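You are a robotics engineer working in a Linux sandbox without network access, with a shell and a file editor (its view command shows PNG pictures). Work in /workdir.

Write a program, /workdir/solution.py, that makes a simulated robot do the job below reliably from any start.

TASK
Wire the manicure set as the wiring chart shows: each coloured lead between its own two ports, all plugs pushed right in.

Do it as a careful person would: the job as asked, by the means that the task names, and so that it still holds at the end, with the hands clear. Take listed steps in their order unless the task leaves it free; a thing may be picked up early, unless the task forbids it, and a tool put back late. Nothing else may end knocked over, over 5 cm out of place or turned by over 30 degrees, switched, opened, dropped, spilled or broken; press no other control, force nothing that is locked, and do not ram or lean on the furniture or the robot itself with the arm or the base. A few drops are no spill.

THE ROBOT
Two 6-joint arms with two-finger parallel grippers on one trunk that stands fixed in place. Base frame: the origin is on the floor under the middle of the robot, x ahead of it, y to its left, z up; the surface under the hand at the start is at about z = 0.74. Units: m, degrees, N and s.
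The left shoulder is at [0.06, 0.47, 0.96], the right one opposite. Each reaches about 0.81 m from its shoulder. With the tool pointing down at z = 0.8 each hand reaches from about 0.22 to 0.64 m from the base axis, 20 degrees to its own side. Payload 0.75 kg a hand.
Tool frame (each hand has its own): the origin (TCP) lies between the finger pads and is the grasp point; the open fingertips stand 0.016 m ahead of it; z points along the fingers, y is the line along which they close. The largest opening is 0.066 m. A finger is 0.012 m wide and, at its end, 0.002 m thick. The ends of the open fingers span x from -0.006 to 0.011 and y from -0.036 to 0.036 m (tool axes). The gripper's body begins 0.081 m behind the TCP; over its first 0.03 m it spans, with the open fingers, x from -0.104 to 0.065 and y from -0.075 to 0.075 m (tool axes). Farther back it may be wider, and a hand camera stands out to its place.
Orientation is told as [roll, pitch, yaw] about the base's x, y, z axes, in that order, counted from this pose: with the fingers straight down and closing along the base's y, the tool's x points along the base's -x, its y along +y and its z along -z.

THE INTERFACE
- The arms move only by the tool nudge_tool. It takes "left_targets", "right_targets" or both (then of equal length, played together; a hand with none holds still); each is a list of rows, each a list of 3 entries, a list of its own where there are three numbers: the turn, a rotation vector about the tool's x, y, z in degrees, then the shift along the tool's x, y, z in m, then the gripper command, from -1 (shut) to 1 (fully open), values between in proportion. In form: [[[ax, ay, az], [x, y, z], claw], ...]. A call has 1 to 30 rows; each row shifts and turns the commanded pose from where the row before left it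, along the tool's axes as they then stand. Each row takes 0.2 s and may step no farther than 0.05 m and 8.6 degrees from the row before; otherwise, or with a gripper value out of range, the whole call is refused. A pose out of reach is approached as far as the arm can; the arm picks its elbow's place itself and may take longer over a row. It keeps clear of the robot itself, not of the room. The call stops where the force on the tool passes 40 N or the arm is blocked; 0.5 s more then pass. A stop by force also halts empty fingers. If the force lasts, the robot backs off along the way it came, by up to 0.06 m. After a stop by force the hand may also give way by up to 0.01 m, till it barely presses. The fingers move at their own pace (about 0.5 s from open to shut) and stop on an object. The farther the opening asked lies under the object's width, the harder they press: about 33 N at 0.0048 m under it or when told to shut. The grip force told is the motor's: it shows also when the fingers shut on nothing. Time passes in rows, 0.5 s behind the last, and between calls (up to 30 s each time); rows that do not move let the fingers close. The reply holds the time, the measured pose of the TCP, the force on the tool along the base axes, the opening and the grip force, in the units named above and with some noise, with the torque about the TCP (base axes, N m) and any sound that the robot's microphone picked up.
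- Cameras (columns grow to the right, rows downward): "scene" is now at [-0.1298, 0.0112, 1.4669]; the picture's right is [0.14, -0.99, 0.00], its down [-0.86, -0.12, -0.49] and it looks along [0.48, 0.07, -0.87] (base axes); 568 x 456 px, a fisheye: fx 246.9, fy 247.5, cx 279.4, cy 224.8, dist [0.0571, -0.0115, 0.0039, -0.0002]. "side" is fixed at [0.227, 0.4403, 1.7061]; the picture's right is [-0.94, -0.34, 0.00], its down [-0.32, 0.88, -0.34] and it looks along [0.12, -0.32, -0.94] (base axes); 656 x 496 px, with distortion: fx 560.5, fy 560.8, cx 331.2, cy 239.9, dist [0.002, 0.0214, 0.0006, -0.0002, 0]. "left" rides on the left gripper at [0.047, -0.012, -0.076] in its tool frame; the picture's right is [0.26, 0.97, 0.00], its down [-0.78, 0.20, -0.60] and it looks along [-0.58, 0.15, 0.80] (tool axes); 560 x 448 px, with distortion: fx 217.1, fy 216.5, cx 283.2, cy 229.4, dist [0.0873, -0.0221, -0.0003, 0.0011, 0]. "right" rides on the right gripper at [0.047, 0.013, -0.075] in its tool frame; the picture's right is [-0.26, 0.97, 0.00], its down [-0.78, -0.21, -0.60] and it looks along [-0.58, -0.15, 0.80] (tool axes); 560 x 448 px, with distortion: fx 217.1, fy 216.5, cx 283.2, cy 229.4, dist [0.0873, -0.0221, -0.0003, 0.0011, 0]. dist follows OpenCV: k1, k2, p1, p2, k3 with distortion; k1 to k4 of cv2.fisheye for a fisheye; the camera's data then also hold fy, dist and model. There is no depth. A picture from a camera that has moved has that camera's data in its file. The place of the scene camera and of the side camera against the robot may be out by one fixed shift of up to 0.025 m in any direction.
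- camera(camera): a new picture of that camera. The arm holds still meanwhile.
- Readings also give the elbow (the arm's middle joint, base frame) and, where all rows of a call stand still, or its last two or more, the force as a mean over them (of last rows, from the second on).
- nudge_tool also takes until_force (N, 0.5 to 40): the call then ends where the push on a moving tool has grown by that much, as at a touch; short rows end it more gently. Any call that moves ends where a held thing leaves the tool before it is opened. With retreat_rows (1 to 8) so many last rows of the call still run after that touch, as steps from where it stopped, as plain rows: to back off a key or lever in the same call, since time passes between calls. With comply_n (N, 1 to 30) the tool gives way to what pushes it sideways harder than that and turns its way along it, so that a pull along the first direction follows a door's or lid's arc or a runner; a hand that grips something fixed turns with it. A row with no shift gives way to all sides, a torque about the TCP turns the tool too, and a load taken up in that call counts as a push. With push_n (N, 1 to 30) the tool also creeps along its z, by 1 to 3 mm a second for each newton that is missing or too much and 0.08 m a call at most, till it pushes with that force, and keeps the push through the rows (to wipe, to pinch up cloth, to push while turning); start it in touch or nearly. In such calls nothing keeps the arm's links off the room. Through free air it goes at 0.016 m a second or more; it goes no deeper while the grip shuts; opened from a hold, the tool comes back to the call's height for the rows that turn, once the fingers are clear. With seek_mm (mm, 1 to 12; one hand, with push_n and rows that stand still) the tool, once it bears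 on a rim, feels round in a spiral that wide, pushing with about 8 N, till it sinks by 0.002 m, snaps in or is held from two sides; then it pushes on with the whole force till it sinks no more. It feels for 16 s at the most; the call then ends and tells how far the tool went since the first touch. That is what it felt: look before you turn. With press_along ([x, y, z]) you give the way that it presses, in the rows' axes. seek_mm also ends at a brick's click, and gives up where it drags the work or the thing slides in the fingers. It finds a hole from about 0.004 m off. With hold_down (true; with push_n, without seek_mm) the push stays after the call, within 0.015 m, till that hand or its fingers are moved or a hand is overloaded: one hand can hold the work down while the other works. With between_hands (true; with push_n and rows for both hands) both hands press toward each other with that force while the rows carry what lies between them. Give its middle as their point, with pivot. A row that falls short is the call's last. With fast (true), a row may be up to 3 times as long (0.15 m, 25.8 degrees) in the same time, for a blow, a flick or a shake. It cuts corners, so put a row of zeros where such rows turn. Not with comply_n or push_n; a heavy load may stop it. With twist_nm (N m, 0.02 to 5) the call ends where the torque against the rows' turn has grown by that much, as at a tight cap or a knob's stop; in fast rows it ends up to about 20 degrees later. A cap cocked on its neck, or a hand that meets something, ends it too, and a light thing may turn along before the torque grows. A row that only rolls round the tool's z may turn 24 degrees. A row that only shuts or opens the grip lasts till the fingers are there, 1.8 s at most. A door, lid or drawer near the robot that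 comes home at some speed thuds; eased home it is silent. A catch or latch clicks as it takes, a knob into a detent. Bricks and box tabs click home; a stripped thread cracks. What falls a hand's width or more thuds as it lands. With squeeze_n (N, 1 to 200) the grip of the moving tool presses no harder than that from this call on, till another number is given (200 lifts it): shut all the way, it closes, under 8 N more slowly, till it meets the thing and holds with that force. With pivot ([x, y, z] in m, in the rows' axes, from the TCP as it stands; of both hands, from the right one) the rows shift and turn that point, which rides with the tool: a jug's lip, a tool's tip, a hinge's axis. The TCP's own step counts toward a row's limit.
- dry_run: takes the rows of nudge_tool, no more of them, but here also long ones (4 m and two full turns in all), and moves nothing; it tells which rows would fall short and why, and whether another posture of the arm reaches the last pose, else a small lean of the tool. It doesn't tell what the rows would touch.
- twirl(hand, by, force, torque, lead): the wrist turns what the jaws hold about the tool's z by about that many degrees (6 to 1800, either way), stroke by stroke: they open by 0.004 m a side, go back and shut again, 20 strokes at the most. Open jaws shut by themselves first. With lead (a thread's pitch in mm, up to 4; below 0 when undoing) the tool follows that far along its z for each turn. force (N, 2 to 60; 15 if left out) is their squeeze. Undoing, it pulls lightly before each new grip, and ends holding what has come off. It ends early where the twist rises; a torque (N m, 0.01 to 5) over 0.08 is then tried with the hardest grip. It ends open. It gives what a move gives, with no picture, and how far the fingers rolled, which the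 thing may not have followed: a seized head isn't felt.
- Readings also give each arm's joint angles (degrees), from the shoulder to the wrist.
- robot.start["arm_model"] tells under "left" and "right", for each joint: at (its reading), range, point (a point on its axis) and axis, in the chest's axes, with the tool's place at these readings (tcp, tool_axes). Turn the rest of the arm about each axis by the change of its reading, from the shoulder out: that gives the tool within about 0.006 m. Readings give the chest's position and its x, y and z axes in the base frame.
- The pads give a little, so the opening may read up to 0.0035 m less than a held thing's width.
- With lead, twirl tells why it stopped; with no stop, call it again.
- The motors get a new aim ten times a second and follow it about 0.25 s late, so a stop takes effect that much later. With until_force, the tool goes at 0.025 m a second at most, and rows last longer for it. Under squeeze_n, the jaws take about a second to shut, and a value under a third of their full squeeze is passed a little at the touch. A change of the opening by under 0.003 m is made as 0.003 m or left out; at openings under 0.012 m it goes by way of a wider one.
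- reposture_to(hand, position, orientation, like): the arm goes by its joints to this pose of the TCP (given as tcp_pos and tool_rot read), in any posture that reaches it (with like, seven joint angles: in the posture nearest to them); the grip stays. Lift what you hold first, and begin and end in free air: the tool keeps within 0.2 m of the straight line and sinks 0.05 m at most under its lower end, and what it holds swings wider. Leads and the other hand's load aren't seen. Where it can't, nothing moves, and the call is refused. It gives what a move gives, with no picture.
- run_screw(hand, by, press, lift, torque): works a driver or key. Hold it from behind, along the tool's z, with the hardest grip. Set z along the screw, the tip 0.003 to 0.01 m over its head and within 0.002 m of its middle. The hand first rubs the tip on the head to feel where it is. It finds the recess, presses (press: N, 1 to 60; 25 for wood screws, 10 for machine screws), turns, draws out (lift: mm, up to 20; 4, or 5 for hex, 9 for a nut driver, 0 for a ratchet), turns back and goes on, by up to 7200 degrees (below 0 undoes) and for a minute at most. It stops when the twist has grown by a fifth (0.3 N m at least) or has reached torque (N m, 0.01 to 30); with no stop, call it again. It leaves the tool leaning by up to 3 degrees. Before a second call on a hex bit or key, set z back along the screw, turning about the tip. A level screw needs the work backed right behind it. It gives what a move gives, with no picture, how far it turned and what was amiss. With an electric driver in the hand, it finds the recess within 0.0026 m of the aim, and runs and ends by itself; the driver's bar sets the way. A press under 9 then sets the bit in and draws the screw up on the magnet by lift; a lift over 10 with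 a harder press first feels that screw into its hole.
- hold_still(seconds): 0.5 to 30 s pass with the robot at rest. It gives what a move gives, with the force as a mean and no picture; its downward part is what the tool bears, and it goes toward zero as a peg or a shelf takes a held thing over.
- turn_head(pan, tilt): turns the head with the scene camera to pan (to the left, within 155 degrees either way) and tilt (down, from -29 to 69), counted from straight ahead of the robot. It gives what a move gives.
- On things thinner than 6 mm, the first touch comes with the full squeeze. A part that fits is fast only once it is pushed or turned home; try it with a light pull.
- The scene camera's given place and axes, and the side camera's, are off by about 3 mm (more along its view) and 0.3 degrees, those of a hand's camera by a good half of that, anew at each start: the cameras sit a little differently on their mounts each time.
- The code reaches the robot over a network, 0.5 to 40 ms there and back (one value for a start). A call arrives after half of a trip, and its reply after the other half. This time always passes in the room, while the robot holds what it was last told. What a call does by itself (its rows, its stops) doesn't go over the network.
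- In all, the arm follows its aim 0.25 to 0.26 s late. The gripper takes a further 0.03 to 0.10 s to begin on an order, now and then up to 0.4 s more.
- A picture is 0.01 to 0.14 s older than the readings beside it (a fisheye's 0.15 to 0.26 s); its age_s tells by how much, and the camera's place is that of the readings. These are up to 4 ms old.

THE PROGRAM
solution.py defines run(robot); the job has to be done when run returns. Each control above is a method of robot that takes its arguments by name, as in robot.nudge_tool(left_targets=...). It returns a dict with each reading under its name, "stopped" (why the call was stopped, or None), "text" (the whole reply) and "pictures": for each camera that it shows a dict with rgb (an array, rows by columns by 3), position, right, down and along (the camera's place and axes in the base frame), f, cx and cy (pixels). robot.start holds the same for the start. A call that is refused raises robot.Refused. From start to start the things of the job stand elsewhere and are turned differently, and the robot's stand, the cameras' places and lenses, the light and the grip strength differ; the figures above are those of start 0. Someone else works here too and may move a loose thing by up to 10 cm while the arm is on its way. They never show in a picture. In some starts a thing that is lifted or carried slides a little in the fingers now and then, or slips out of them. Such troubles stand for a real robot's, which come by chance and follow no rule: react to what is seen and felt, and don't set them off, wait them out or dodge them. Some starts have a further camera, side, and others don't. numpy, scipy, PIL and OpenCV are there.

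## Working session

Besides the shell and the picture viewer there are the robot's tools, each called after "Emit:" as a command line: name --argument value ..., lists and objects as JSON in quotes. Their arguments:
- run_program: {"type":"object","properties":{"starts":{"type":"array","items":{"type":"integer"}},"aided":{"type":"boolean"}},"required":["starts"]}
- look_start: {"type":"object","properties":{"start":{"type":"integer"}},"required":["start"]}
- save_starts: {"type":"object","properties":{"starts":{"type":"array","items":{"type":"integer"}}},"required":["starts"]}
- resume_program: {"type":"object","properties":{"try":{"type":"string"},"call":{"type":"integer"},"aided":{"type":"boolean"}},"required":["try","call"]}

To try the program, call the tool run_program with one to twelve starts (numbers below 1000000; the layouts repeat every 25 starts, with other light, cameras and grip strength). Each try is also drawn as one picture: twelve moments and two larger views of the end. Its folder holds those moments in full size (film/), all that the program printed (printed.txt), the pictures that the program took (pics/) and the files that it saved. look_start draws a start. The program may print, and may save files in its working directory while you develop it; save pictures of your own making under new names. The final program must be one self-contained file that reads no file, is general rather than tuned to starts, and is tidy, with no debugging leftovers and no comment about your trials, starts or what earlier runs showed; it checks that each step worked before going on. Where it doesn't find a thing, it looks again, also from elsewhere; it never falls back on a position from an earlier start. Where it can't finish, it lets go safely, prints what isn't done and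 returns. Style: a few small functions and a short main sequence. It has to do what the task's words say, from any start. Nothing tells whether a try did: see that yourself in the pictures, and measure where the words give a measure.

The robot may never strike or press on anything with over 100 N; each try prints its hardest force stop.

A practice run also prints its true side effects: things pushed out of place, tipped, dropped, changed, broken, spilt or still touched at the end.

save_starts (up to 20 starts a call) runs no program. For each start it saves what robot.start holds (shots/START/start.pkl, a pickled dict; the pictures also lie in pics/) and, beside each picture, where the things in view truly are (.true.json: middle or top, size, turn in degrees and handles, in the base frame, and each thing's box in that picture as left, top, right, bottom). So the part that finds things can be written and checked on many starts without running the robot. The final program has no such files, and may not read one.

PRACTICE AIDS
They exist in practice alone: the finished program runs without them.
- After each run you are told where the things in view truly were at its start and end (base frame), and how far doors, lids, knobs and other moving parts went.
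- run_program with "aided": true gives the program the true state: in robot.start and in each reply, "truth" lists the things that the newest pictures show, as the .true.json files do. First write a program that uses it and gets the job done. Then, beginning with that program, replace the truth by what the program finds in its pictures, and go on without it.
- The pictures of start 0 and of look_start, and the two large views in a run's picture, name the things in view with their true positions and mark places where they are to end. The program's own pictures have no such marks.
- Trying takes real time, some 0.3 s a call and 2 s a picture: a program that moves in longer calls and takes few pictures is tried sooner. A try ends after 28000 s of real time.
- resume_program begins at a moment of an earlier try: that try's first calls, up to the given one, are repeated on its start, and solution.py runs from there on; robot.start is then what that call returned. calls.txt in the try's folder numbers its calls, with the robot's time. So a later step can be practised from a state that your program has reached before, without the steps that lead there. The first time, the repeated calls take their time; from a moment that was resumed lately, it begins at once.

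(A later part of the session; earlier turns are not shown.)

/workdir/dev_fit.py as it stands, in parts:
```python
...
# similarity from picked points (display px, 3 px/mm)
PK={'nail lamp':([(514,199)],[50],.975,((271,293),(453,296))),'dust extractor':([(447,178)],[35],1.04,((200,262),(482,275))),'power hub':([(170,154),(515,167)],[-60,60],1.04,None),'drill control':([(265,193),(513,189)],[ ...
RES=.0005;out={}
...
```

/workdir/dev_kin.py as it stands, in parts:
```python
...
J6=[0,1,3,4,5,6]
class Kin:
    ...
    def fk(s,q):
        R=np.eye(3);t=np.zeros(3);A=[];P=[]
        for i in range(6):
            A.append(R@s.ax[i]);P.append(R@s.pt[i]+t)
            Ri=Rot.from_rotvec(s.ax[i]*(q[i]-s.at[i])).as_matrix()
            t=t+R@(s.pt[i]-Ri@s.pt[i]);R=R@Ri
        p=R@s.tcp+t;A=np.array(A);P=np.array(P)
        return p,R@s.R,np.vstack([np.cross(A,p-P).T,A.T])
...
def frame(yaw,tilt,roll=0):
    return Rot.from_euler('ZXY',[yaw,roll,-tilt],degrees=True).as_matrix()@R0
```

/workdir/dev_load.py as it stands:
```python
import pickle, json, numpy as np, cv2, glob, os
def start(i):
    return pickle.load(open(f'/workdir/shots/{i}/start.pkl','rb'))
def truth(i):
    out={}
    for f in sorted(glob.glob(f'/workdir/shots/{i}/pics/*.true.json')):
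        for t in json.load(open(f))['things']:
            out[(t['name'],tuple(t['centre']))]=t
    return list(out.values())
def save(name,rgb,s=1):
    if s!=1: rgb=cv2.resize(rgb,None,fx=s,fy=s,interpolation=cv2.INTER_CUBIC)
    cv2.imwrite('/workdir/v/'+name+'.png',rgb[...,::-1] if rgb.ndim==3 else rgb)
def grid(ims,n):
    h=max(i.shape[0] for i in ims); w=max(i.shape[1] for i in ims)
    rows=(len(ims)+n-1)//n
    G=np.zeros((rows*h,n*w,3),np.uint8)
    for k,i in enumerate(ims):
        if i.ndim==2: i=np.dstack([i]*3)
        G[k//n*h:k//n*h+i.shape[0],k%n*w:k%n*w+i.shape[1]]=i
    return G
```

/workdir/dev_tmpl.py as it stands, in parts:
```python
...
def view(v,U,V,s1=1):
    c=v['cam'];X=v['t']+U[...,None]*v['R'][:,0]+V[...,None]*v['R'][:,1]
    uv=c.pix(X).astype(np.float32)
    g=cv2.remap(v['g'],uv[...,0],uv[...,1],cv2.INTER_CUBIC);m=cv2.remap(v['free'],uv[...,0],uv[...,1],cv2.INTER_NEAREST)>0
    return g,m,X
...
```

```bash
mkdir -p /workdir/src; cd /workdir; cat > src/a_head.py <<'E'
"""Wires the manicure set: finds each lead's plugs, carries them to their ports and pushes them home."""
from functools import lru_cache
from itertools import product

import cv2
import numpy as np
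from scipy.optimize import least_squares
from scipy.spatial.transform import Rotation

TABLE = 0.74
UP = np.array([0.0, 0.0, 1.0])
TOOL_DOWN = np.diag([-1.0, 1.0, -1.0])


# ---------------------------------------------------------------- geometry

def unit(v):
    return v / np.linalg.norm(v, axis=-1, keepdims=True)


def turn(vector):
    return Rotation.from_rotvec(vector).as_matrix()


def turn_of(matrix):
    return Rotation.from_matrix(matrix).as_rotvec()


def heading(yaw):
    return np.array([np.cos(yaw), np.sin(yaw), 0.0])


def yaw_of(v):
    return np.arctan2(v[1], v[0])


def pose(axes, origin):
    matrix = np.eye(4)
    matrix[:3, :3], matrix[:3, 3] = axes, origin
    return matrix


def carry(matrix, points):
    return np.asarray(points) @ matrix[:3, :3].T + matrix[:3, 3]


def moved(matrix, step):
    """The pose shifted by step[:3] and turned by step[3:], both in its own axes."""
    return matrix @ pose(turn(step[3:]), step[:3])


def step_between(start, end):
    relative = np.linalg.inv(start) @ end
    return np.r_[relative[:3, 3], turn_of(relative[:3, :3])]


class View:
    """One picture with its lens and the pose that the robot gives for its camera."""

    def __init__(self, picture):
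        self.rgb = picture["rgb"]
        self.grey = self.rgb[..., 1].astype(np.float32)
        axes = np.array([picture["right"], picture["down"], picture["along"]]).T
        self.pose = pose(Rotation.from_matrix(axes).as_matrix(), picture["position"])
        self.focal = np.array([picture["f"], picture.get("fy", picture["f"])])
        self.centre = np.array([picture["cx"], picture["cy"]])
        self.dist = np.array(picture.get("dist", np.zeros(5)), float)
        self.fisheye = picture.get("model") == "fisheye"
        self.free = np.ones(self.grey.shape, np.uint8)

    def pixels(self, points):
        """Pixels of points given in the camera's own axes."""
        depth = np.maximum(points[..., 2], 1e-4)
        x, y, d = points[..., 0] / depth, points[..., 1] / depth, self.dist
        if self.fisheye:
            radius = np.hypot(x, y) + 1e-12
            a = np.arctan(radius)
            k = a * (1 + d[0] * a ** 2 + d[1] * a ** 4 + d[2] * a ** 6 + d[3] * a ** 8) / radius
            return np.stack([x * k, y * k], -1) * self.focal + self.centre
        r2 = np.minimum(x * x + y * y, 3.5)
        k = 1 + d[0] * r2 + d[1] * r2 ** 2 + d[4] * r2 ** 3
        bent = [x * k + 2 * d[2] * x * y + d[3] * (r2 + 2 * x * x), y * k + d[2] * (r2 + 2 * y * y) + 2 * d[3] * x * y]
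        return np.stack(bent, -1) * self.focal + self.centre

    def project(self, points):
        return self.pixels(carry(np.linalg.inv(self.pose), points))

    def sample(self, image, points):
        """The image's values at a grid of points given in the base frame."""
        at = self.project(points).astype(np.float32)
        return cv2.remap(image, at[..., 0], at[..., 1], cv2.INTER_LINEAR)

E
cat > src/b_face.py <<'E'

# ---------------------------------------------------------------- the units' front faces
# Face axes: to the right, up, and out towards the robot, from the middle of the lower edge.

PORT_HEIGHT, RING_RADIUS, HOLE_RADIUS = 0.036, 0.009, 0.0035
BOLD = dict(other=0.85, gap=0.14, stroke=0.19, A=0.92, E=0.78, F=0.73, I=0.2, L=0.74, M=1.02, O=0.98, P=0.82, W=1.29)
NARROW = dict(other=0.52, gap=0.125, stroke=0.125, E=0.38, I=0.14, L=0.37, M=0.64, O=0.56, T=0.44, W=0.8)
# Lettering in mm: text, middle, baseline, width, height. Each unit's name comes last; a port lies under every other word.
LETTERING = {
    "lamp": [("POWER", 50, 53.4, 45.5, 8.6), ("NAIL LAMP", 0, 3.7, 60.2, 12.2)],
    "extractor": [("POWER", 35, 53.4, 45.5, 8.6), ("DUST EXTRACTOR", 0, 3.7, 97.4, 12.2)],
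    "hub": [("FAN", -60, 52.0, 34.7, 12.9), ("LAMP", 0, 52.0, 45.4, 11.4), ("DRILL", 60, 52.0, 45.9, 11.1),
            ("POWER HUB", 0, 3.7, 67.8, 12.2)],
    "control": [("POWER", -40, 53.4, 45.5, 8.6), ("MOTOR", 40, 53.3, 45.7, 8.7), ("DRILL CONTROL", 0, 3.7, 86.3, 12.2)],
    "dock": [("MOTOR", 0, 53.3, 45.7, 8.7), ("HANDPIECE DOCK", 0, 6.2, 69.9, 8.8)],
}
DARK_INK = ("lamp", "extractor")
CELL = 0.0005


def draw_word(text, font, width, height):
    """The word's ink at ten pixels a millimetre, filling its box."""
    glyphs = []
    for letter in text:
        ink = np.zeros((200, 200), np.uint8)
        cv2.putText(ink, letter, (25, 160), cv2.FONT_HERSHEY_SIMPLEX, 4, 255, round(105 * font["stroke"] * 1.15))
        x, y, w, h = cv2.boundingRect(ink) if ink.any() else (0, 0, 1, 1)
        wide = 0.18 if letter == " " else font.get(letter, font["other"])
        glyphs += [cv2.resize(ink[y:y + h, x:x + w], (round(100 * wide), 100), interpolation=cv2.INTER_AREA),
                   np.zeros((100, round(100 * font["gap"])), np.uint8)]
    return cv2.resize(np.hstack(glyphs[:-1]), (round(10 * width), round(10 * height))).astype(np.float32) / 255


@lru_cache(None)
def face_marks(name, blur):
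    """Each word and ring of a face as a grid of points with its blurred layers of ink."""
    marks = []
    for index, (text, middle, baseline, width, height) in enumerate(LETTERING[name]):
        is_name = index == len(LETTERING[name]) - 1
        ink = cv2.GaussianBlur(np.pad(draw_word(text, NARROW if is_name else BOLD, width, height), 80), (0, 0), blur * 10)
        u, v = np.meshgrid(np.arange(-width / 2 - 2, width / 2 + 2, 1e3 * CELL), np.arange(-1.5, height + 2, 1e3 * CELL))
        layer = cv2.remap(ink, np.float32(10 * u + ink.shape[1] / 2 - 0.5), np.float32(ink.shape[0] - 80.5 - 10 * v), cv2.INTER_LINEAR)
        marks.append((np.stack([u + middle, v + baseline, 0 * u], -1) / 1e3, [-layer if name in DARK_INK else layer]))
        if not is_name:
            u, v = np.meshgrid(*[np.arange(-0.012, 0.0121, CELL)] * 2)
            discs = [1 / (1 + np.exp((np.hypot(u, v) - r) * 1700 / blur)) for r in (HOLE_RADIUS, RING_RADIUS)]
            marks.append((np.stack([u + middle / 1e3, v + PORT_HEIGHT, 0 * u], -1), [-discs[0], discs[1]]))
    return marks


def mark_equations(view, face, points, layers, blur):
    """Normal equations for the face's pose from one mark, and how well the mark matches."""
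    world = carry(face, points)
    seen = view.sample(view.free * np.float32(1), world) > 0.99
    grey = view.sample(view.grey, world)
    if blur > 0.7:
        sigma = np.sqrt(blur ** 2 - 0.7 ** 2) / (1e3 * CELL)
        grey = cv2.GaussianBlur(grey * seen, (0, 0), sigma) / (cv2.GaussianBlur(np.float32(seen), (0, 0), sigma) + 1e-6)
    if seen.sum() < 150 or layers[0][seen].std() + layers[-1][seen].std() < 0.12:
        return None
    spots, grey = points[seen], grey[seen]
    offset = (spots[:, :2] - spots[:, :2].mean(0)) * 100
    shading = np.c_[np.ones(len(spots)), offset, offset[:, 0] ** 2]
    basis = np.c_[np.array([layer[seen] for layer in layers]).T, shading]
    fit = np.linalg.lstsq(basis, grey, rcond=None)[0]
    residual = grey - basis @ fit
    unexplained = grey - shading @ np.linalg.lstsq(shading, grey, rcond=None)[0]
    match = np.sqrt(max(0, 1 - residual.var() / (unexplained.var() + 1))) * (fit[0] > 0 or len(layers) > 1)
    dv, du = (slope[seen] / CELL for slope in np.gradient(sum(a * layer for a, layer in zip(fit, layers))))
    sight = spots - carry(np.linalg.inv(face), view.pose[:3, 3])
    slope = np.c_[du, dv, -(du * sight[:, 0] + dv * sight[:, 1]) / sight[:, 2]]
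    jacobian = -np.c_[slope, np.cross(spots, slope)]
    jacobian -= basis @ np.linalg.lstsq(basis, jacobian, rcond=None)[0]
    noise = residual.var() + 1
    weight = match ** 4 / (1 + residual ** 2 / (4 * noise)) / (noise * 25 * blur ** 2)
    return jacobian.T * weight @ jacobian, jacobian.T * weight @ residual, match, seen.sum()


def align_face(view, name, face, prior, stiffness, blurs=(2.5, 2.5, 2.5, 1.5, 1.5, 1.5, 0.8, 0.8, 0.8, 0.8)):
    """Refines a face's pose in one picture. Gives the pose, its information, the match and the area seen."""
    for blur in blurs:
        parts = [mark_equations(view, face, *mark, blur) for mark in face_marks(name, blur)]
        parts = [part for part in parts if part]
        if not parts:
            return face, stiffness, 0.0, 0.0
        information = stiffness + sum(part[0] for part in parts)
        pull = sum(part[1] for part in parts) + stiffness @ step_between(face, prior)
        face = moved(face, np.linalg.solve(information, pull))
    area = sum(part[3] for part in parts)
    return face, information, sum(part[2] * part[3] for part in parts) / area, area * CELL ** 2

E
cat > dev_fit2.py <<'E'
from dev_load import *
exec(open('src/a_head.py').read()+open('src/b_face.py').read())
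from scipy.optimize import minimize
import time
np.set_printoptions(precision=2,suppress=True,linewidth=200)
out,views=pickle.load(open('tmpl3.pkl','rb'))
NM={'nail lamp':'lamp','dust extractor':'extractor','power hub':'hub','drill control':'control','handpiece dock':'dock'}
S=np.diag([1/.02**2]*3+[1/.2**2]*3)
ims=[]
for n,m in NM.items():
    D=[];Ms=[];Cs=[];t0=time.time()
    for v in views[n]:
        w=View(v['p']);w.free=v['free'];F=w.pose@pose(v['R'],v['t'])
        G,H,ma,ar=align_face(w,m,F,F,S,(1.5,.8,.8,.8,.8));v['F']=G;v['H']=H;v['match']=ma
        D.append(step_between(F,G)*[1e3,1e3,1e3,57.3,57.3,57.3]);Ms.append(ma);Cs.append(np.sqrt(np.diag(np.linalg.inv(H)))*[1e3,1e3,1e3,57.3,57.3,57.3])
    print(m,'mean',np.median(D,0),'std',np.std(D,0),'pred',np.median(Cs,0),'match',np.min(Ms).round(2),np.mean(Ms).round(2),(time.time()-t0)/len(D))
    for pts,lay in face_marks(m,.8):
        Sx=N=0
        for v in views[n]:
            w=View(v['p']);X=carry(v['F'],pts);s=w.sample(v['free']*np.float32(1),X)>.99
            if s.mean()>.95: Sx=Sx+w.sample(w.grey,X);N+=1
        if N==0: continue
        a=Sx/N;a=(a-a.min())/np.ptp(a);b=sum(lay);b=(b-b.min())/np.ptp(b)
        ims.append(cv2.resize((np.dstack([a,b,b])[::-1]*255).astype(np.uint8),None,fx=2.5,fy=2.5))
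pickle.dump(views,open('views4.pkl','wb'))
save('g1',grid(ims,4))
E
python3 dev_fit2.py
```

```text
lamp mean [ 0.34 -1.8  -2.63 -0.68  0.24 -0.45] std [0.94 0.8  1.19 2.18 0.89 0.56] pred [0.16 0.35 0.37 0.83 0.54 0.35] match 0.82 0.89 0.02492173194885254
extractor mean [-0.65 -0.67 -0.31 -1.29  1.23 -1.17] std [0.26 0.61 0.62 1.09 0.61 0.43] pred [0.1  0.27 0.32 0.58 0.37 0.24] match 0.77 0.83 0.03008346124128862
hub mean [-0.16  0.4   0.7  -0.2   0.08 -0.19] std [0.18 0.26 0.49 0.42 0.46 0.3 ] pred [0.06 0.08 0.17 0.22 0.16 0.1 ] match 0.82 0.88 0.051321226253844145
control mean [ 0.2  -0.   -0.05 -0.4  -0.49  0.3 ] std [0.17 0.59 0.59 0.78 0.44 0.37] pred [0.08 0.14 0.2  0.3  0.25 0.14] match 0.83 0.88 0.04361967857067402
dock mean [ 0.   -0.83 -1.11 -0.41 -0.41  0.26] std [0.27 0.51 0.73 0.72 0.48 0.22] pred [0.13 0.28 0.34 0.45 0.33 0.18] match 0.73 0.88 0.03213027390566739
```

View /workdir/v/g1.png

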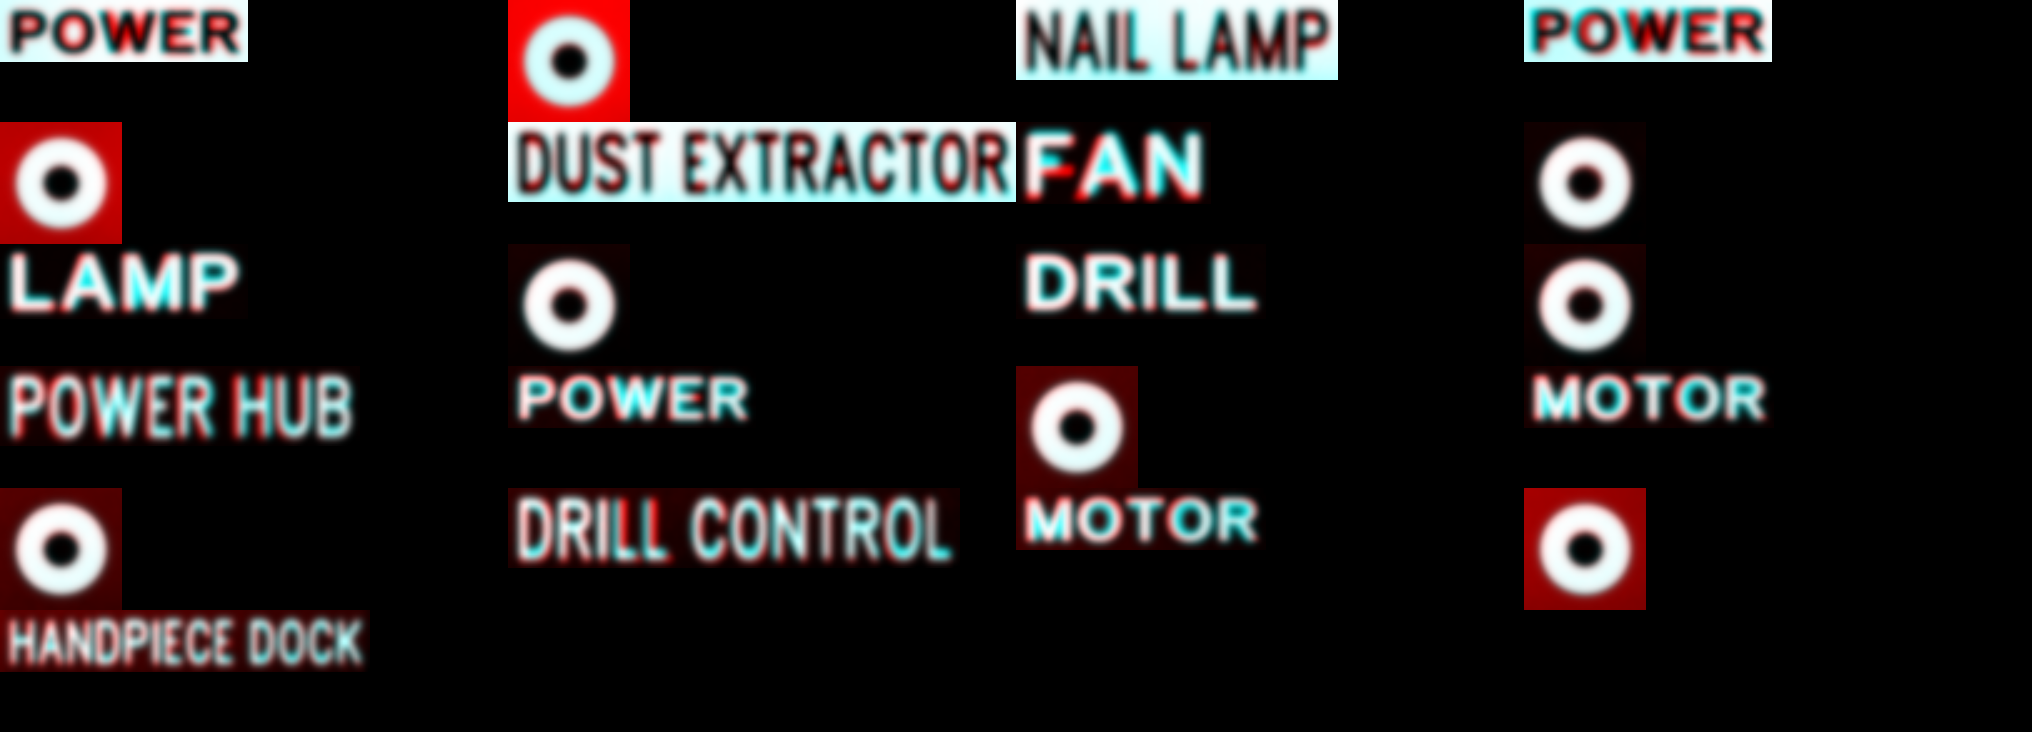

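```bash
cd /workdir; python3 - <<'E'
s=open('src/b_face.py').read()
a=s.index('BOLD = ');b=s.index('def mark_equations')
new='''# Lettering in mm: baseline, height, and where one letter gives way to the next, counted from the word's middle.
WORDS = {
    "POWER": (53.4, 8.6, [-23.3, -15.5, -6, 6.1, 14.1, 23.1]),
    "MOTOR": (53.3, 8.7, [-23.6, -13.5, -3.6, 4.4, 14.2, 23.5]),
    "FAN": (52.0, 12.9, [-18.2, -8, 4.8, 18]),
    "LAMP": (52.0, 11.4, [-23.4, -13.4, -1.6, 12.1, 23.4]),
    "DRILL": (52.0, 11.1, [-23.4, -12, -0.5, 3.9, 13.9, 23.9]),
    "NAIL LAMP": (3.7, 12.2, [-30.9, -23.1, -15.1, -11.4, -5.3, -1.2, 4.5, 12.6, 22.7, 30.9]),
    "DUST EXTRACTOR": (3.7, 12.2, [-49.5, -41.7, -33.5, -26.2, -19.8, -16, -10.1, -2.8, 3.7, 11.5, 19.1, 26.9, 33.3, 41.6, 49.4]),
    "POWER HUB": (3.7, 12.2, [-34.7, -27, -19.2, -8, -1.7, 6, 9.5, 17.8, 26.2, 34.6]),
    "DRILL CONTROL": (3.7, 12.2, [-43.9, -35.8, -28, -24.5, -18.1, -11.8, -8.9, -0.8, 7.3, 15.1, 21.8, 29.4, 37.5, 43.9]),
    "HANDPIECE DOCK": (6.2, 8.8, [-35.8, -29.7, -24.1, -18.5, -12.8, -7.3, -4.7, -0.6, 5.4, 9.8, 12.2, 18, 23.8, 29.5, 35.1]),
}
STROKE = {"label": 0.19, "name": 0.125}
GAP = {"label": 0.13, "name": 0.125}
# The ports from left to right, as the chart has them too: unit, label, place along the face.
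PORTS = [("NAIL LAMP", "POWER", 0.05), ("DUST EXTRACTOR", "POWER", 0.035),
         ("POWER HUB", "FAN", -0.06), ("POWER HUB", "LAMP", 0.0), ("POWER HUB", "DRILL", 0.06),
         ("DRILL CONTROL", "POWER", -0.04), ("DRILL CONTROL", "MOTOR", 0.04), ("HANDPIECE DOCK", "MOTOR", 0.0)]
DARK_INK = ("NAIL LAMP", "DUST EXTRACTOR")
CELL = 0.0005


@lru_cache(None)
def glyph(letter, stroke):
    """A letter's ink, 100 pixels each way, with a blank border."""
    ink = np.zeros((200, 200), np.uint8)
    cv2.putText(ink, letter, (25, 160), cv2.FONT_HERSHEY_SIMPLEX, 4, 255, round(110 * stroke))
    x, y, w, h = cv2.boundingRect(ink) if ink.any() else (0, 0, 1, 1)
    return np.pad(cv2.resize(ink[y:y + h, x:x + w], (100, 100)), 1).astype(np.float32) / 255


def word_ink(text, kind, u, v, blur):
    """The blurred ink of a word on a regular grid of places, in mm."""
    baseline, height, edges = WORDS[text]
    fine_u, fine_v = np.meshgrid(np.arange(u.min() - 6, u.max() + 6, 0.125), np.arange(v.min() - 6, v.max() + 6, 0.125))
    ink, gap = 0, GAP[kind] * height
    for letter, left, right in zip(text, edges, edges[1:]):
        across = (fine_u - left - gap / 2) / (right - left - gap) * 100 + 0.5
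        down = (baseline + height - fine_v) / height * 100 + 0.5
        ink = ink + cv2.remap(glyph(letter, STROKE[kind]), np.float32(across), np.float32(down), cv2.INTER_LINEAR)
    return cv2.GaussianBlur(ink, (0, 0), blur * 8)[48::4, 48::4][:u.shape[0], :u.shape[1]]


@lru_cache(None)
def face_marks(name, blur):
    """Each word and ring of a face as a grid of points with its blurred layers of ink."""
    marks, labels = [], [(label, place) for owner, label, place in PORTS if owner == name]
    for text, place in labels + [(name, 0.0)]:
        baseline, height, edges = WORDS[text]
        u, v = np.meshgrid(np.arange(edges[0] - 1.5, edges[-1] + 1.5, 0.5), baseline + np.arange(-1.5, height + 2, 0.5))
        ink = word_ink(text, "name" if text == name else "label", u, v, blur)
        marks.append((np.stack([u / 1e3 + place, v / 1e3, 0 * u], -1), [-ink if name in DARK_INK else ink]))
    for _, place in labels:
        u, v = np.meshgrid(*[np.arange(-0.012, 0.0121, CELL)] * 2)
        hole, ring = (1 / (1 + np.exp((np.hypot(u, v) - r) * 1700 / blur)) for r in (HOLE_RADIUS, RING_RADIUS))
        marks.append((np.stack([u + place, v + PORT_HEIGHT, 0 * u], -1), [-hole, ring]))
    return marks


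'''
open('src/b_face.py','w').write(s[:a]+new+s[b:])
E
cat > dev_fit3.py <<'E'
from dev_load import *
exec(open('src/a_head.py').read()+open('src/b_face.py').read())
np.set_printoptions(precision=2,suppress=True,linewidth=200)
views=pickle.load(open('views4.pkl','rb'))
S=np.diag([1/.02**2]*3+[1/.2**2]*3)
for vs in views.values():
    for v in vs: v['w']=View(v['p']);v['w'].free=v['free']
for rnd in range(5):
    face_marks.cache_clear();patches={};rep=[]
    for n,vs in views.items():
        m=n.upper()
        for v in vs: v['F'],v['H'],v['match'],_=align_face(v['w'],m,v['F'],v['F'],S,(.8,)*3)
        rep.append(np.mean([v['match'] for v in vs]))
        words=[(l,p) for o,l,p in PORTS if o==m]+[(m,0)]
        for (t,pl),(pts,lay) in zip(words,face_marks(m,.8)):
            Sx=N=0
            for v in vs:
                w=v['w'];X=carry(v['F'],pts);s=w.sample(v['free']*np.float32(1),X)>.99
                if s.mean()>.3:
                    g=w.sample(w.grey,X);a,b=np.polyfit(lay[0][s],g[s],1);wt=s*v['match']**8;Sx=Sx+(g-b)/a*wt;N=N+wt
            patches.setdefault(t,[]).append(((pts[...,0]-pl)*1e3,pts[...,1]*1e3,Sx/(N+1e-9),N>0))
    print(rnd,np.array(rep))
    def resid(t,x):
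        WORDS[t]=(x[0],x[1],list(x[2:]));r=[]
        for u,v,T,ok in patches[t]:
            L=word_ink(t,'name' if ' ' in t else 'label',u,v,.8)[ok];B=np.c_[L,np.ones(len(L)),u[ok],v[ok],u[ok]**2];r.append(T[ok]-B@np.linalg.lstsq(B,T[ok],rcond=None)[0])
        return np.concatenate(r)
    for t in WORDS:
        x=np.r_[WORDS[t][:2],WORDS[t][2]]
        for it in range(3):
            J=np.array([(resid(t,x+e*.15)-resid(t,x-e*.15))/.3 for e in np.eye(len(x))]).T;r=resid(t,x);x=x-np.linalg.solve(J.T@J+.05*np.eye(len(x)),J.T@r)
        resid(t,x)
    if rnd<3:
      for kind in STROKE:
        ts=[t for t in WORDS if (' ' in t)==(kind=='name')]
        def cost(): return sum((resid(t,np.r_[WORDS[t][:2],WORDS[t][2]])**2).sum() for t in ts)
        for D,st in((STROKE,.01),(GAP,.01)):
            c={}
            for val in D[kind]+st*np.arange(-3,4): D[kind]=round(float(val),3);c[D[kind]]=cost()
            D[kind]=min(c,key=c.get)
    print(STROKE,GAP,[np.round(WORDS[t][:2],2) for t in WORDS])
txt='WORDS = {\n'+''.join('    "%s": (%.1f, %.1f, [%s]),\n'%(t,b,h,', '.join('%.1f'%e for e in E)) for t,(b,h,E) in WORDS.items())+'}\nSTROKE = {"label": %s, "name": %s}\nGAP = {"label": %s, "name": %s}\n'%(*STROKE.values(),*GAP.values())
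print(txt)
s=open('src/b_face.py').read();open('src/b_face.py','w').write(s[:s.index('WORDS = {')]+txt+s[s.index('# The ports from left'):])
for n,vs in views.items():
    D=np.array([step_between(v['w'].pose@pose(v['R'],v['t']),v['F'])*[1e3,1e3,1e3,57.3,57.3,57.3] for v in vs]);print(n,np.median(D,0),D.std(0))
    for v in vs:v.pop('w')
pickle.dump(views,open('views5.pkl','wb'))
E
time python3 dev_fit3.py
```

```text
0 [0.9  0.87 0.93 0.92 0.89]
{'label': 0.16, 'name': 0.115} {'label': 0.13, 'name': 0.125} [array([53.16,  9.3 ]), array([52.94,  9.54]), array([50.7, 13.7]), array([51.49, 12.29]), array([51.66, 11.77]), array([ 3.25, 13.14]), array([ 3.41, 12.6 ]), array([ 3.5 , 12.64]), array([ 3.38, 12.58]), array([5.97, 8.97])]
1 [0.92 0.9  0.95 0.94 0.91]
{'label': 0.14, 'name': 0.115} {'label': 0.13, 'name': 0.125} [array([53.33,  9.05]), array([53.09,  9.35]), array([50.63, 13.62]), array([51.55, 12.15]), array([51.81, 11.48]), array([ 3.1 , 13.44]), array([ 3.32, 12.68]), array([ 3.5 , 12.65]), array([ 3.28, 12.67]), array([5.75, 9.11])]
2 [0.92 0.91 0.95 0.94 0.92]
{'label': 0.14, 'name': 0.115} {'label': 0.13, 'name': 0.125} [array([53.4 ,  8.94]), array([53.19,  9.23]), array([50.58, 13.6 ]), array([51.57, 12.1 ]), array([51.88, 11.34]), array([ 3.09, 13.44]), array([ 3.26, 12.71]), array([ 3.46, 12.73]), array([ 3.2 , 12.71]), array([5.64, 9.1 ])]
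3 [0.93 0.91 0.95 0.94 0.92]
{'label': 0.14, 'name': 0.115} {'label': 0.13, 'name': 0.125} [array([53.36,  9.02]), array([53.23,  9.22]), array([50.58, 13.59]), array([51.57, 12.11]), array([51.89, 11.32]), array([ 3.08, 13.45]), array([ 3.23, 12.72]), array([ 3.51, 12.66]), array([ 3.1 , 12.82]), array([5.5 , 9.16])]
4 [0.93 0.91 0.95 0.94 0.92]
{'label': 0.14, 'name': 0.115} {'label': 0.13, 'name': 0.125} [array([53.39,  8.98]), array([53.25,  9.23]), array([50.57, 13.6 ]), array([51.56, 12.1 ]), array([51.84, 11.43]), array([ 3.04, 13.55]), array([ 3.2 , 12.75]), array([ 3.52, 12.66]), array([ 3.06, 12.83]), array([5.42, 9.19])]
WORDS = {
    "POWER": (53.4, 9.0, [-23.4, -15.4, -6.1, 6.4, 14.5, 23.3]),
    "MOTOR": (53.3, 9.2, [-23.6, -13.4, -3.3, 4.2, 14.3, 23.7]),
    "FAN": (50.6, 13.6, [-18.0, -8.6, 5.2, 17.9]),
    "LAMP": (51.6, 12.1, [-23.1, -13.8, -1.3, 12.1, 23.5]),
    "DRILL": (51.8, 11.4, [-23.4, -12.0, -0.3, 3.9, 14.1, 23.9]),
    "NAIL LAMP": (3.0, 13.6, [-30.9, -23.2, -14.9, -11.2, -3.8, -1.3, 4.4, 12.7, 22.6, 30.6]),
    "DUST EXTRACTOR": (3.2, 12.7, [-49.5, -41.5, -33.5, -26.3, -19.7, -16.1, -10.3, -2.8, 3.8, 11.4, 18.9, 26.9, 33.0, 41.5, 49.4]),
    "POWER HUB": (3.5, 12.7, [-34.2, -27.1, -19.0, -7.7, -1.5, 6.3, 9.7, 17.9, 26.4, 34.5]),
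    "DRILL CONTROL": (3.1, 12.8, [-43.7, -35.6, -27.8, -24.2, -17.7, -10.9, -8.9, -0.9, 7.5, 15.2, 21.9, 29.3, 37.8, 44.5]),
    "HANDPIECE DOCK": (5.4, 9.2, [-35.8, -30.0, -24.1, -18.7, -12.5, -7.1, -4.7, -0.3, 5.7, 10.3, 12.6, 18.5, 24.3, 30.1, 35.6]),
}
STROKE = {"label": 0.14, "name": 0.115}
GAP = {"label": 0.13, "name": 0.125}

nail lamp [ 0.54 -1.76 -2.89  0.12  0.64 -0.58] [1.21 0.84 1.16 0.76 0.51 0.23]
dust extractor [-0.35  0.28  0.34  0.1   0.11 -0.21] [0.08 0.23 0.26 0.31 0.26 0.14]
power hub [-0.12  0.28  0.45 -0.3   0.09 -0.14] [0.09 0.09 0.17 0.15 0.12 0.07]
drill control [-0.08  0.04 -0.19  0.43  0.03 -0.01] [0.09 0.17 0.14 0.24 0.34 0.17]
handpiece dock [-0.17 -0.48 -1.54  0.99 -0.44  0.01] [0.45 0.54 0.6  0.56 0.32 0.18]
real	1m9.771s
user	1m27.924s
sys	0m14.295s
```

```bash
cd /workdir; cat > dev_err.py <<'E'
from dev_load import *
from dev_kin import *
exec(open('src/a_head.py').read()+open('src/b_face.py').read())
np.set_printoptions(precision=1,suppress=True,linewidth=200,sign=' ',floatmode='fixed')
views=pickle.load(open('views5.pkl','rb'))
Q={}
for d in sorted(glob.glob('runs/00[67]*')):
    L,D=pickle.load(open(d+'/log.pkl','rb'))
    for r in L:
        for h in('left','right'):
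            if h in r['pictures']: Q[tuple(r['pictures'][h]['position'])]=r
U=np.array([1e3,1e3,1e3,57.3,57.3,57.3])
rows={}
for n,vs in views.items():
    for v in vs:
        a=np.radians(v['yaw']+90);f=heading(a);Ft=pose(np.array([[f[1],-f[0],0],UP,-f]).T,np.array([*v['c'][:2],.74])-.075*f)
        E=Ft@np.linalg.inv(v['F']); r=Q[tuple(v['p']['position'])];h=v['h'];p=np.array(r[h+'_tcp_pos'])
        e=np.r_[carry(E,p)-p,turn_of(E[:3,:3])]
        rows.setdefault((v['run'].split('_')[1],h),[]).append((n,e,r,v))
for (s,h),R in rows.items():
    K=Kin(start(int(s[5:]))['arm_model'][h])
    print(s,h,len(R))
    Js=[K.fk(np.radians(r[h+'_joint angles'])[J6])[2] for n,e,r,v in R];Es=np.array([e for n,e,r,v in R]);w=np.array([1e3,1e3,1e3,100,100,100])
    A=np.vstack([J*w[:,None] for J in Js]);x=np.linalg.lstsq(A,(Es*w).ravel(),rcond=None)[0]
    res=np.array([e-J@x for J,e in zip(Js,Es)])
    print('  joint offs',np.degrees(x),'res std',res.std(0)*U)
    for n in views:
        m=[k for k,r in enumerate(R) if r[0]==n]
        if m: print('   %15s'%n,'err',Es[m].mean(0)*U,'std',Es[m].std(0)*U,'res',res[m].mean(0)*U,'std',res[m].std(0)*U)
pickle.dump(rows,open('rows.pkl','wb'))
E
python3 dev_err.py
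```

```text
start0 left 30
  joint offs [-0.1 -0.8  2.4  1.6 -4.5 -0.6] res std [ 1.1  2.5  0.7  0.3  0.3  0.3]
         nail lamp err [-1.4  4.6 -1.6 -0.3 -2.8  1.1] std [ 0.5  2.4  0.5  0.3  0.4  0.2] res [-0.8  4.9 -0.6 -0.2  0.0 -0.1] std [ 0.5  1.1  0.8  0.3  0.4  0.4]
    dust extractor err [-2.5 -3.4 -1.3 -2.0 -1.8  0.8] std [ 1.0  1.8  0.5  0.3  0.5  0.3] res [-0.1 -0.2  0.3  0.3  0.2  0.4] std [ 0.6  0.7  0.7  0.2  0.3  0.3]
         power hub err [-4.6 -5.5 -3.1 -2.7 -0.5 -0.4] std [ 1.3  0.5  0.8  0.1  0.4  0.2] res [-1.3 -0.9  0.3  0.5 -0.1 -0.0] std [ 1.2  0.3  0.3  0.1  0.2  0.1]
start14 left 30
  joint offs [ 0.3  1.0 -0.4 -1.3  0.1 -2.5] res std [ 0.8  0.8  0.9  0.1  0.3  0.3]
         nail lamp err [-0.3 -1.2 -6.4  1.1  0.5 -3.9] std [ 0.4  0.7  0.5  0.1  0.4  0.4] res [ 0.0 -0.8 -1.1 -0.1 -0.2 -0.1] std [ 0.8  0.7  0.7  0.1  0.3  0.4]
    dust extractor err [-0.2 -0.5 -5.5  1.5  0.6 -3.6] std [ 0.2  0.5  0.4  0.2  0.3  0.2] res [-0.3 -0.4  0.0 -0.2  0.4  0.1] std [ 0.4  0.5  0.3  0.2  0.2  0.2]
         power hub err [ 1.2  0.5 -5.7  1.5 -0.4 -3.6] std [ 0.5  0.5  0.5  0.1  0.2  0.3] res [ 0.7  0.4  0.3 -0.3 -0.1 -0.1] std [ 0.6  0.6  0.8  0.1  0.2  0.2]
start7 left 29
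  joint offs [-0.2  0.1  1.0  0.5 -2.0  2.1] res std [ 0.6  1.1  0.6  0.3  0.4  0.5]
         nail lamp err [-1.4  3.0 -4.2 -0.7 -1.1  2.2] std [ 0.6  0.8  0.7  0.2  0.5  0.2] res [-0.3  1.7 -0.5 -0.3 -0.3 -0.6] std [ 0.6  0.8  0.7  0.2  0.6  0.3]
    dust extractor err [-1.1 -0.1 -3.4 -1.1 -0.4  2.6] std [ 0.7  0.7  0.2  0.1  0.2  0.2] res [-0.4 -0.5  0.6  0.0  0.3  0.2] std [ 0.6  0.3  0.3  0.2  0.2  0.3]
         power hub err [-0.4 -0.7 -5.2 -1.2 -0.4  2.4] std [ 0.3  0.2  0.4  0.1  0.1  0.1] res [-0.4 -0.5  0.0  0.2 -0.1  0.3] std [ 0.5  0.2  0.4  0.1  0.1  0.1]
start0 right 23
  joint offs [ 0.3  0.6  0.1 -1.1 -2.4  1.1] res std [ 0.8  1.0  1.5  0.2  0.7  0.4]
         power hub err [ 2.5  6.1 -4.2  0.9 -1.5 -0.3] std [ 0.2  0.3  0.3  0.1  0.1  0.1] res [ 0.3  0.9  0.7 -0.2 -0.0 -0.1] std [ 0.7  0.8  0.3  0.1  0.1  0.1]
     drill control err [ 3.4  6.0 -4.1  0.9 -0.6  0.2] std [ 0.5  0.8  0.4  0.2  0.2  0.4] res [ 0.7  0.2  0.5 -0.2  0.8 -0.2] std [ 0.6  1.1  0.5  0.2  0.2  0.4]
    handpiece dock err [ 2.5  4.8 -5.9  0.5 -2.3  0.7] std [ 0.5  0.5  0.5  0.1  0.1  0.2] res [-0.9 -0.3 -2.7 -0.4 -0.8  0.2] std [ 0.3  0.5  0.5  0.2  0.2  0.3]
start14 right 23
  joint offs [-1.0 -0.1  0.6  2.6 -0.6 -1.4] res std [ 0.7  0.7  0.9  0.2  0.6  0.4]
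         power hub err [ 3.1 -2.1 -2.0  1.3  1.7 -0.6] std [ 0.9  0.3  0.9  0.2  0.2  0.3] res [-0.5  0.6 -0.0  0.1  0.0 -0.4] std [ 0.7  0.4  0.3  0.1  0.2  0.1]
     drill control err [ 0.2 -3.9 -2.0  1.3  2.3 -0.8] std [ 0.6  0.5  0.4  0.2  0.4  0.5] res [-0.0 -0.3  0.8  0.0  0.7  0.1] std [ 0.5  0.6  0.3  0.2  0.3  0.3]
    handpiece dock err [-0.6 -4.4 -3.4  1.3  0.4 -1.1] std [ 1.0  0.4  0.9  0.2  0.1  0.2] res [ 0.5 -0.5 -1.0 -0.1 -0.7  0.3] std [ 0.7  0.4  0.5  0.2  0.2  0.3]
start7 right 17
  joint offs [-0.3 -0.8  2.7  1.7 -3.6  1.3] res std [ 1.9  1.3  1.1  0.3  1.0  0.5]
     drill control err [-3.1  2.0 -3.8  3.1  0.5 -1.6] std [ 1.2  0.6  1.1  0.2  0.4  0.7] res [-1.8 -0.9  0.8  0.4  0.3 -0.0] std [ 1.3  1.6  0.3  0.3  0.3  0.6]
    handpiece dock err [-2.9  0.6 -5.5  2.8 -2.0 -1.7] std [ 1.5  1.1  1.3  0.2  0.3  0.2] res [ 1.1 -0.3 -1.2  0.2 -1.6  0.2] std [ 1.1  1.0  0.7  0.3  0.2  0.3]
```

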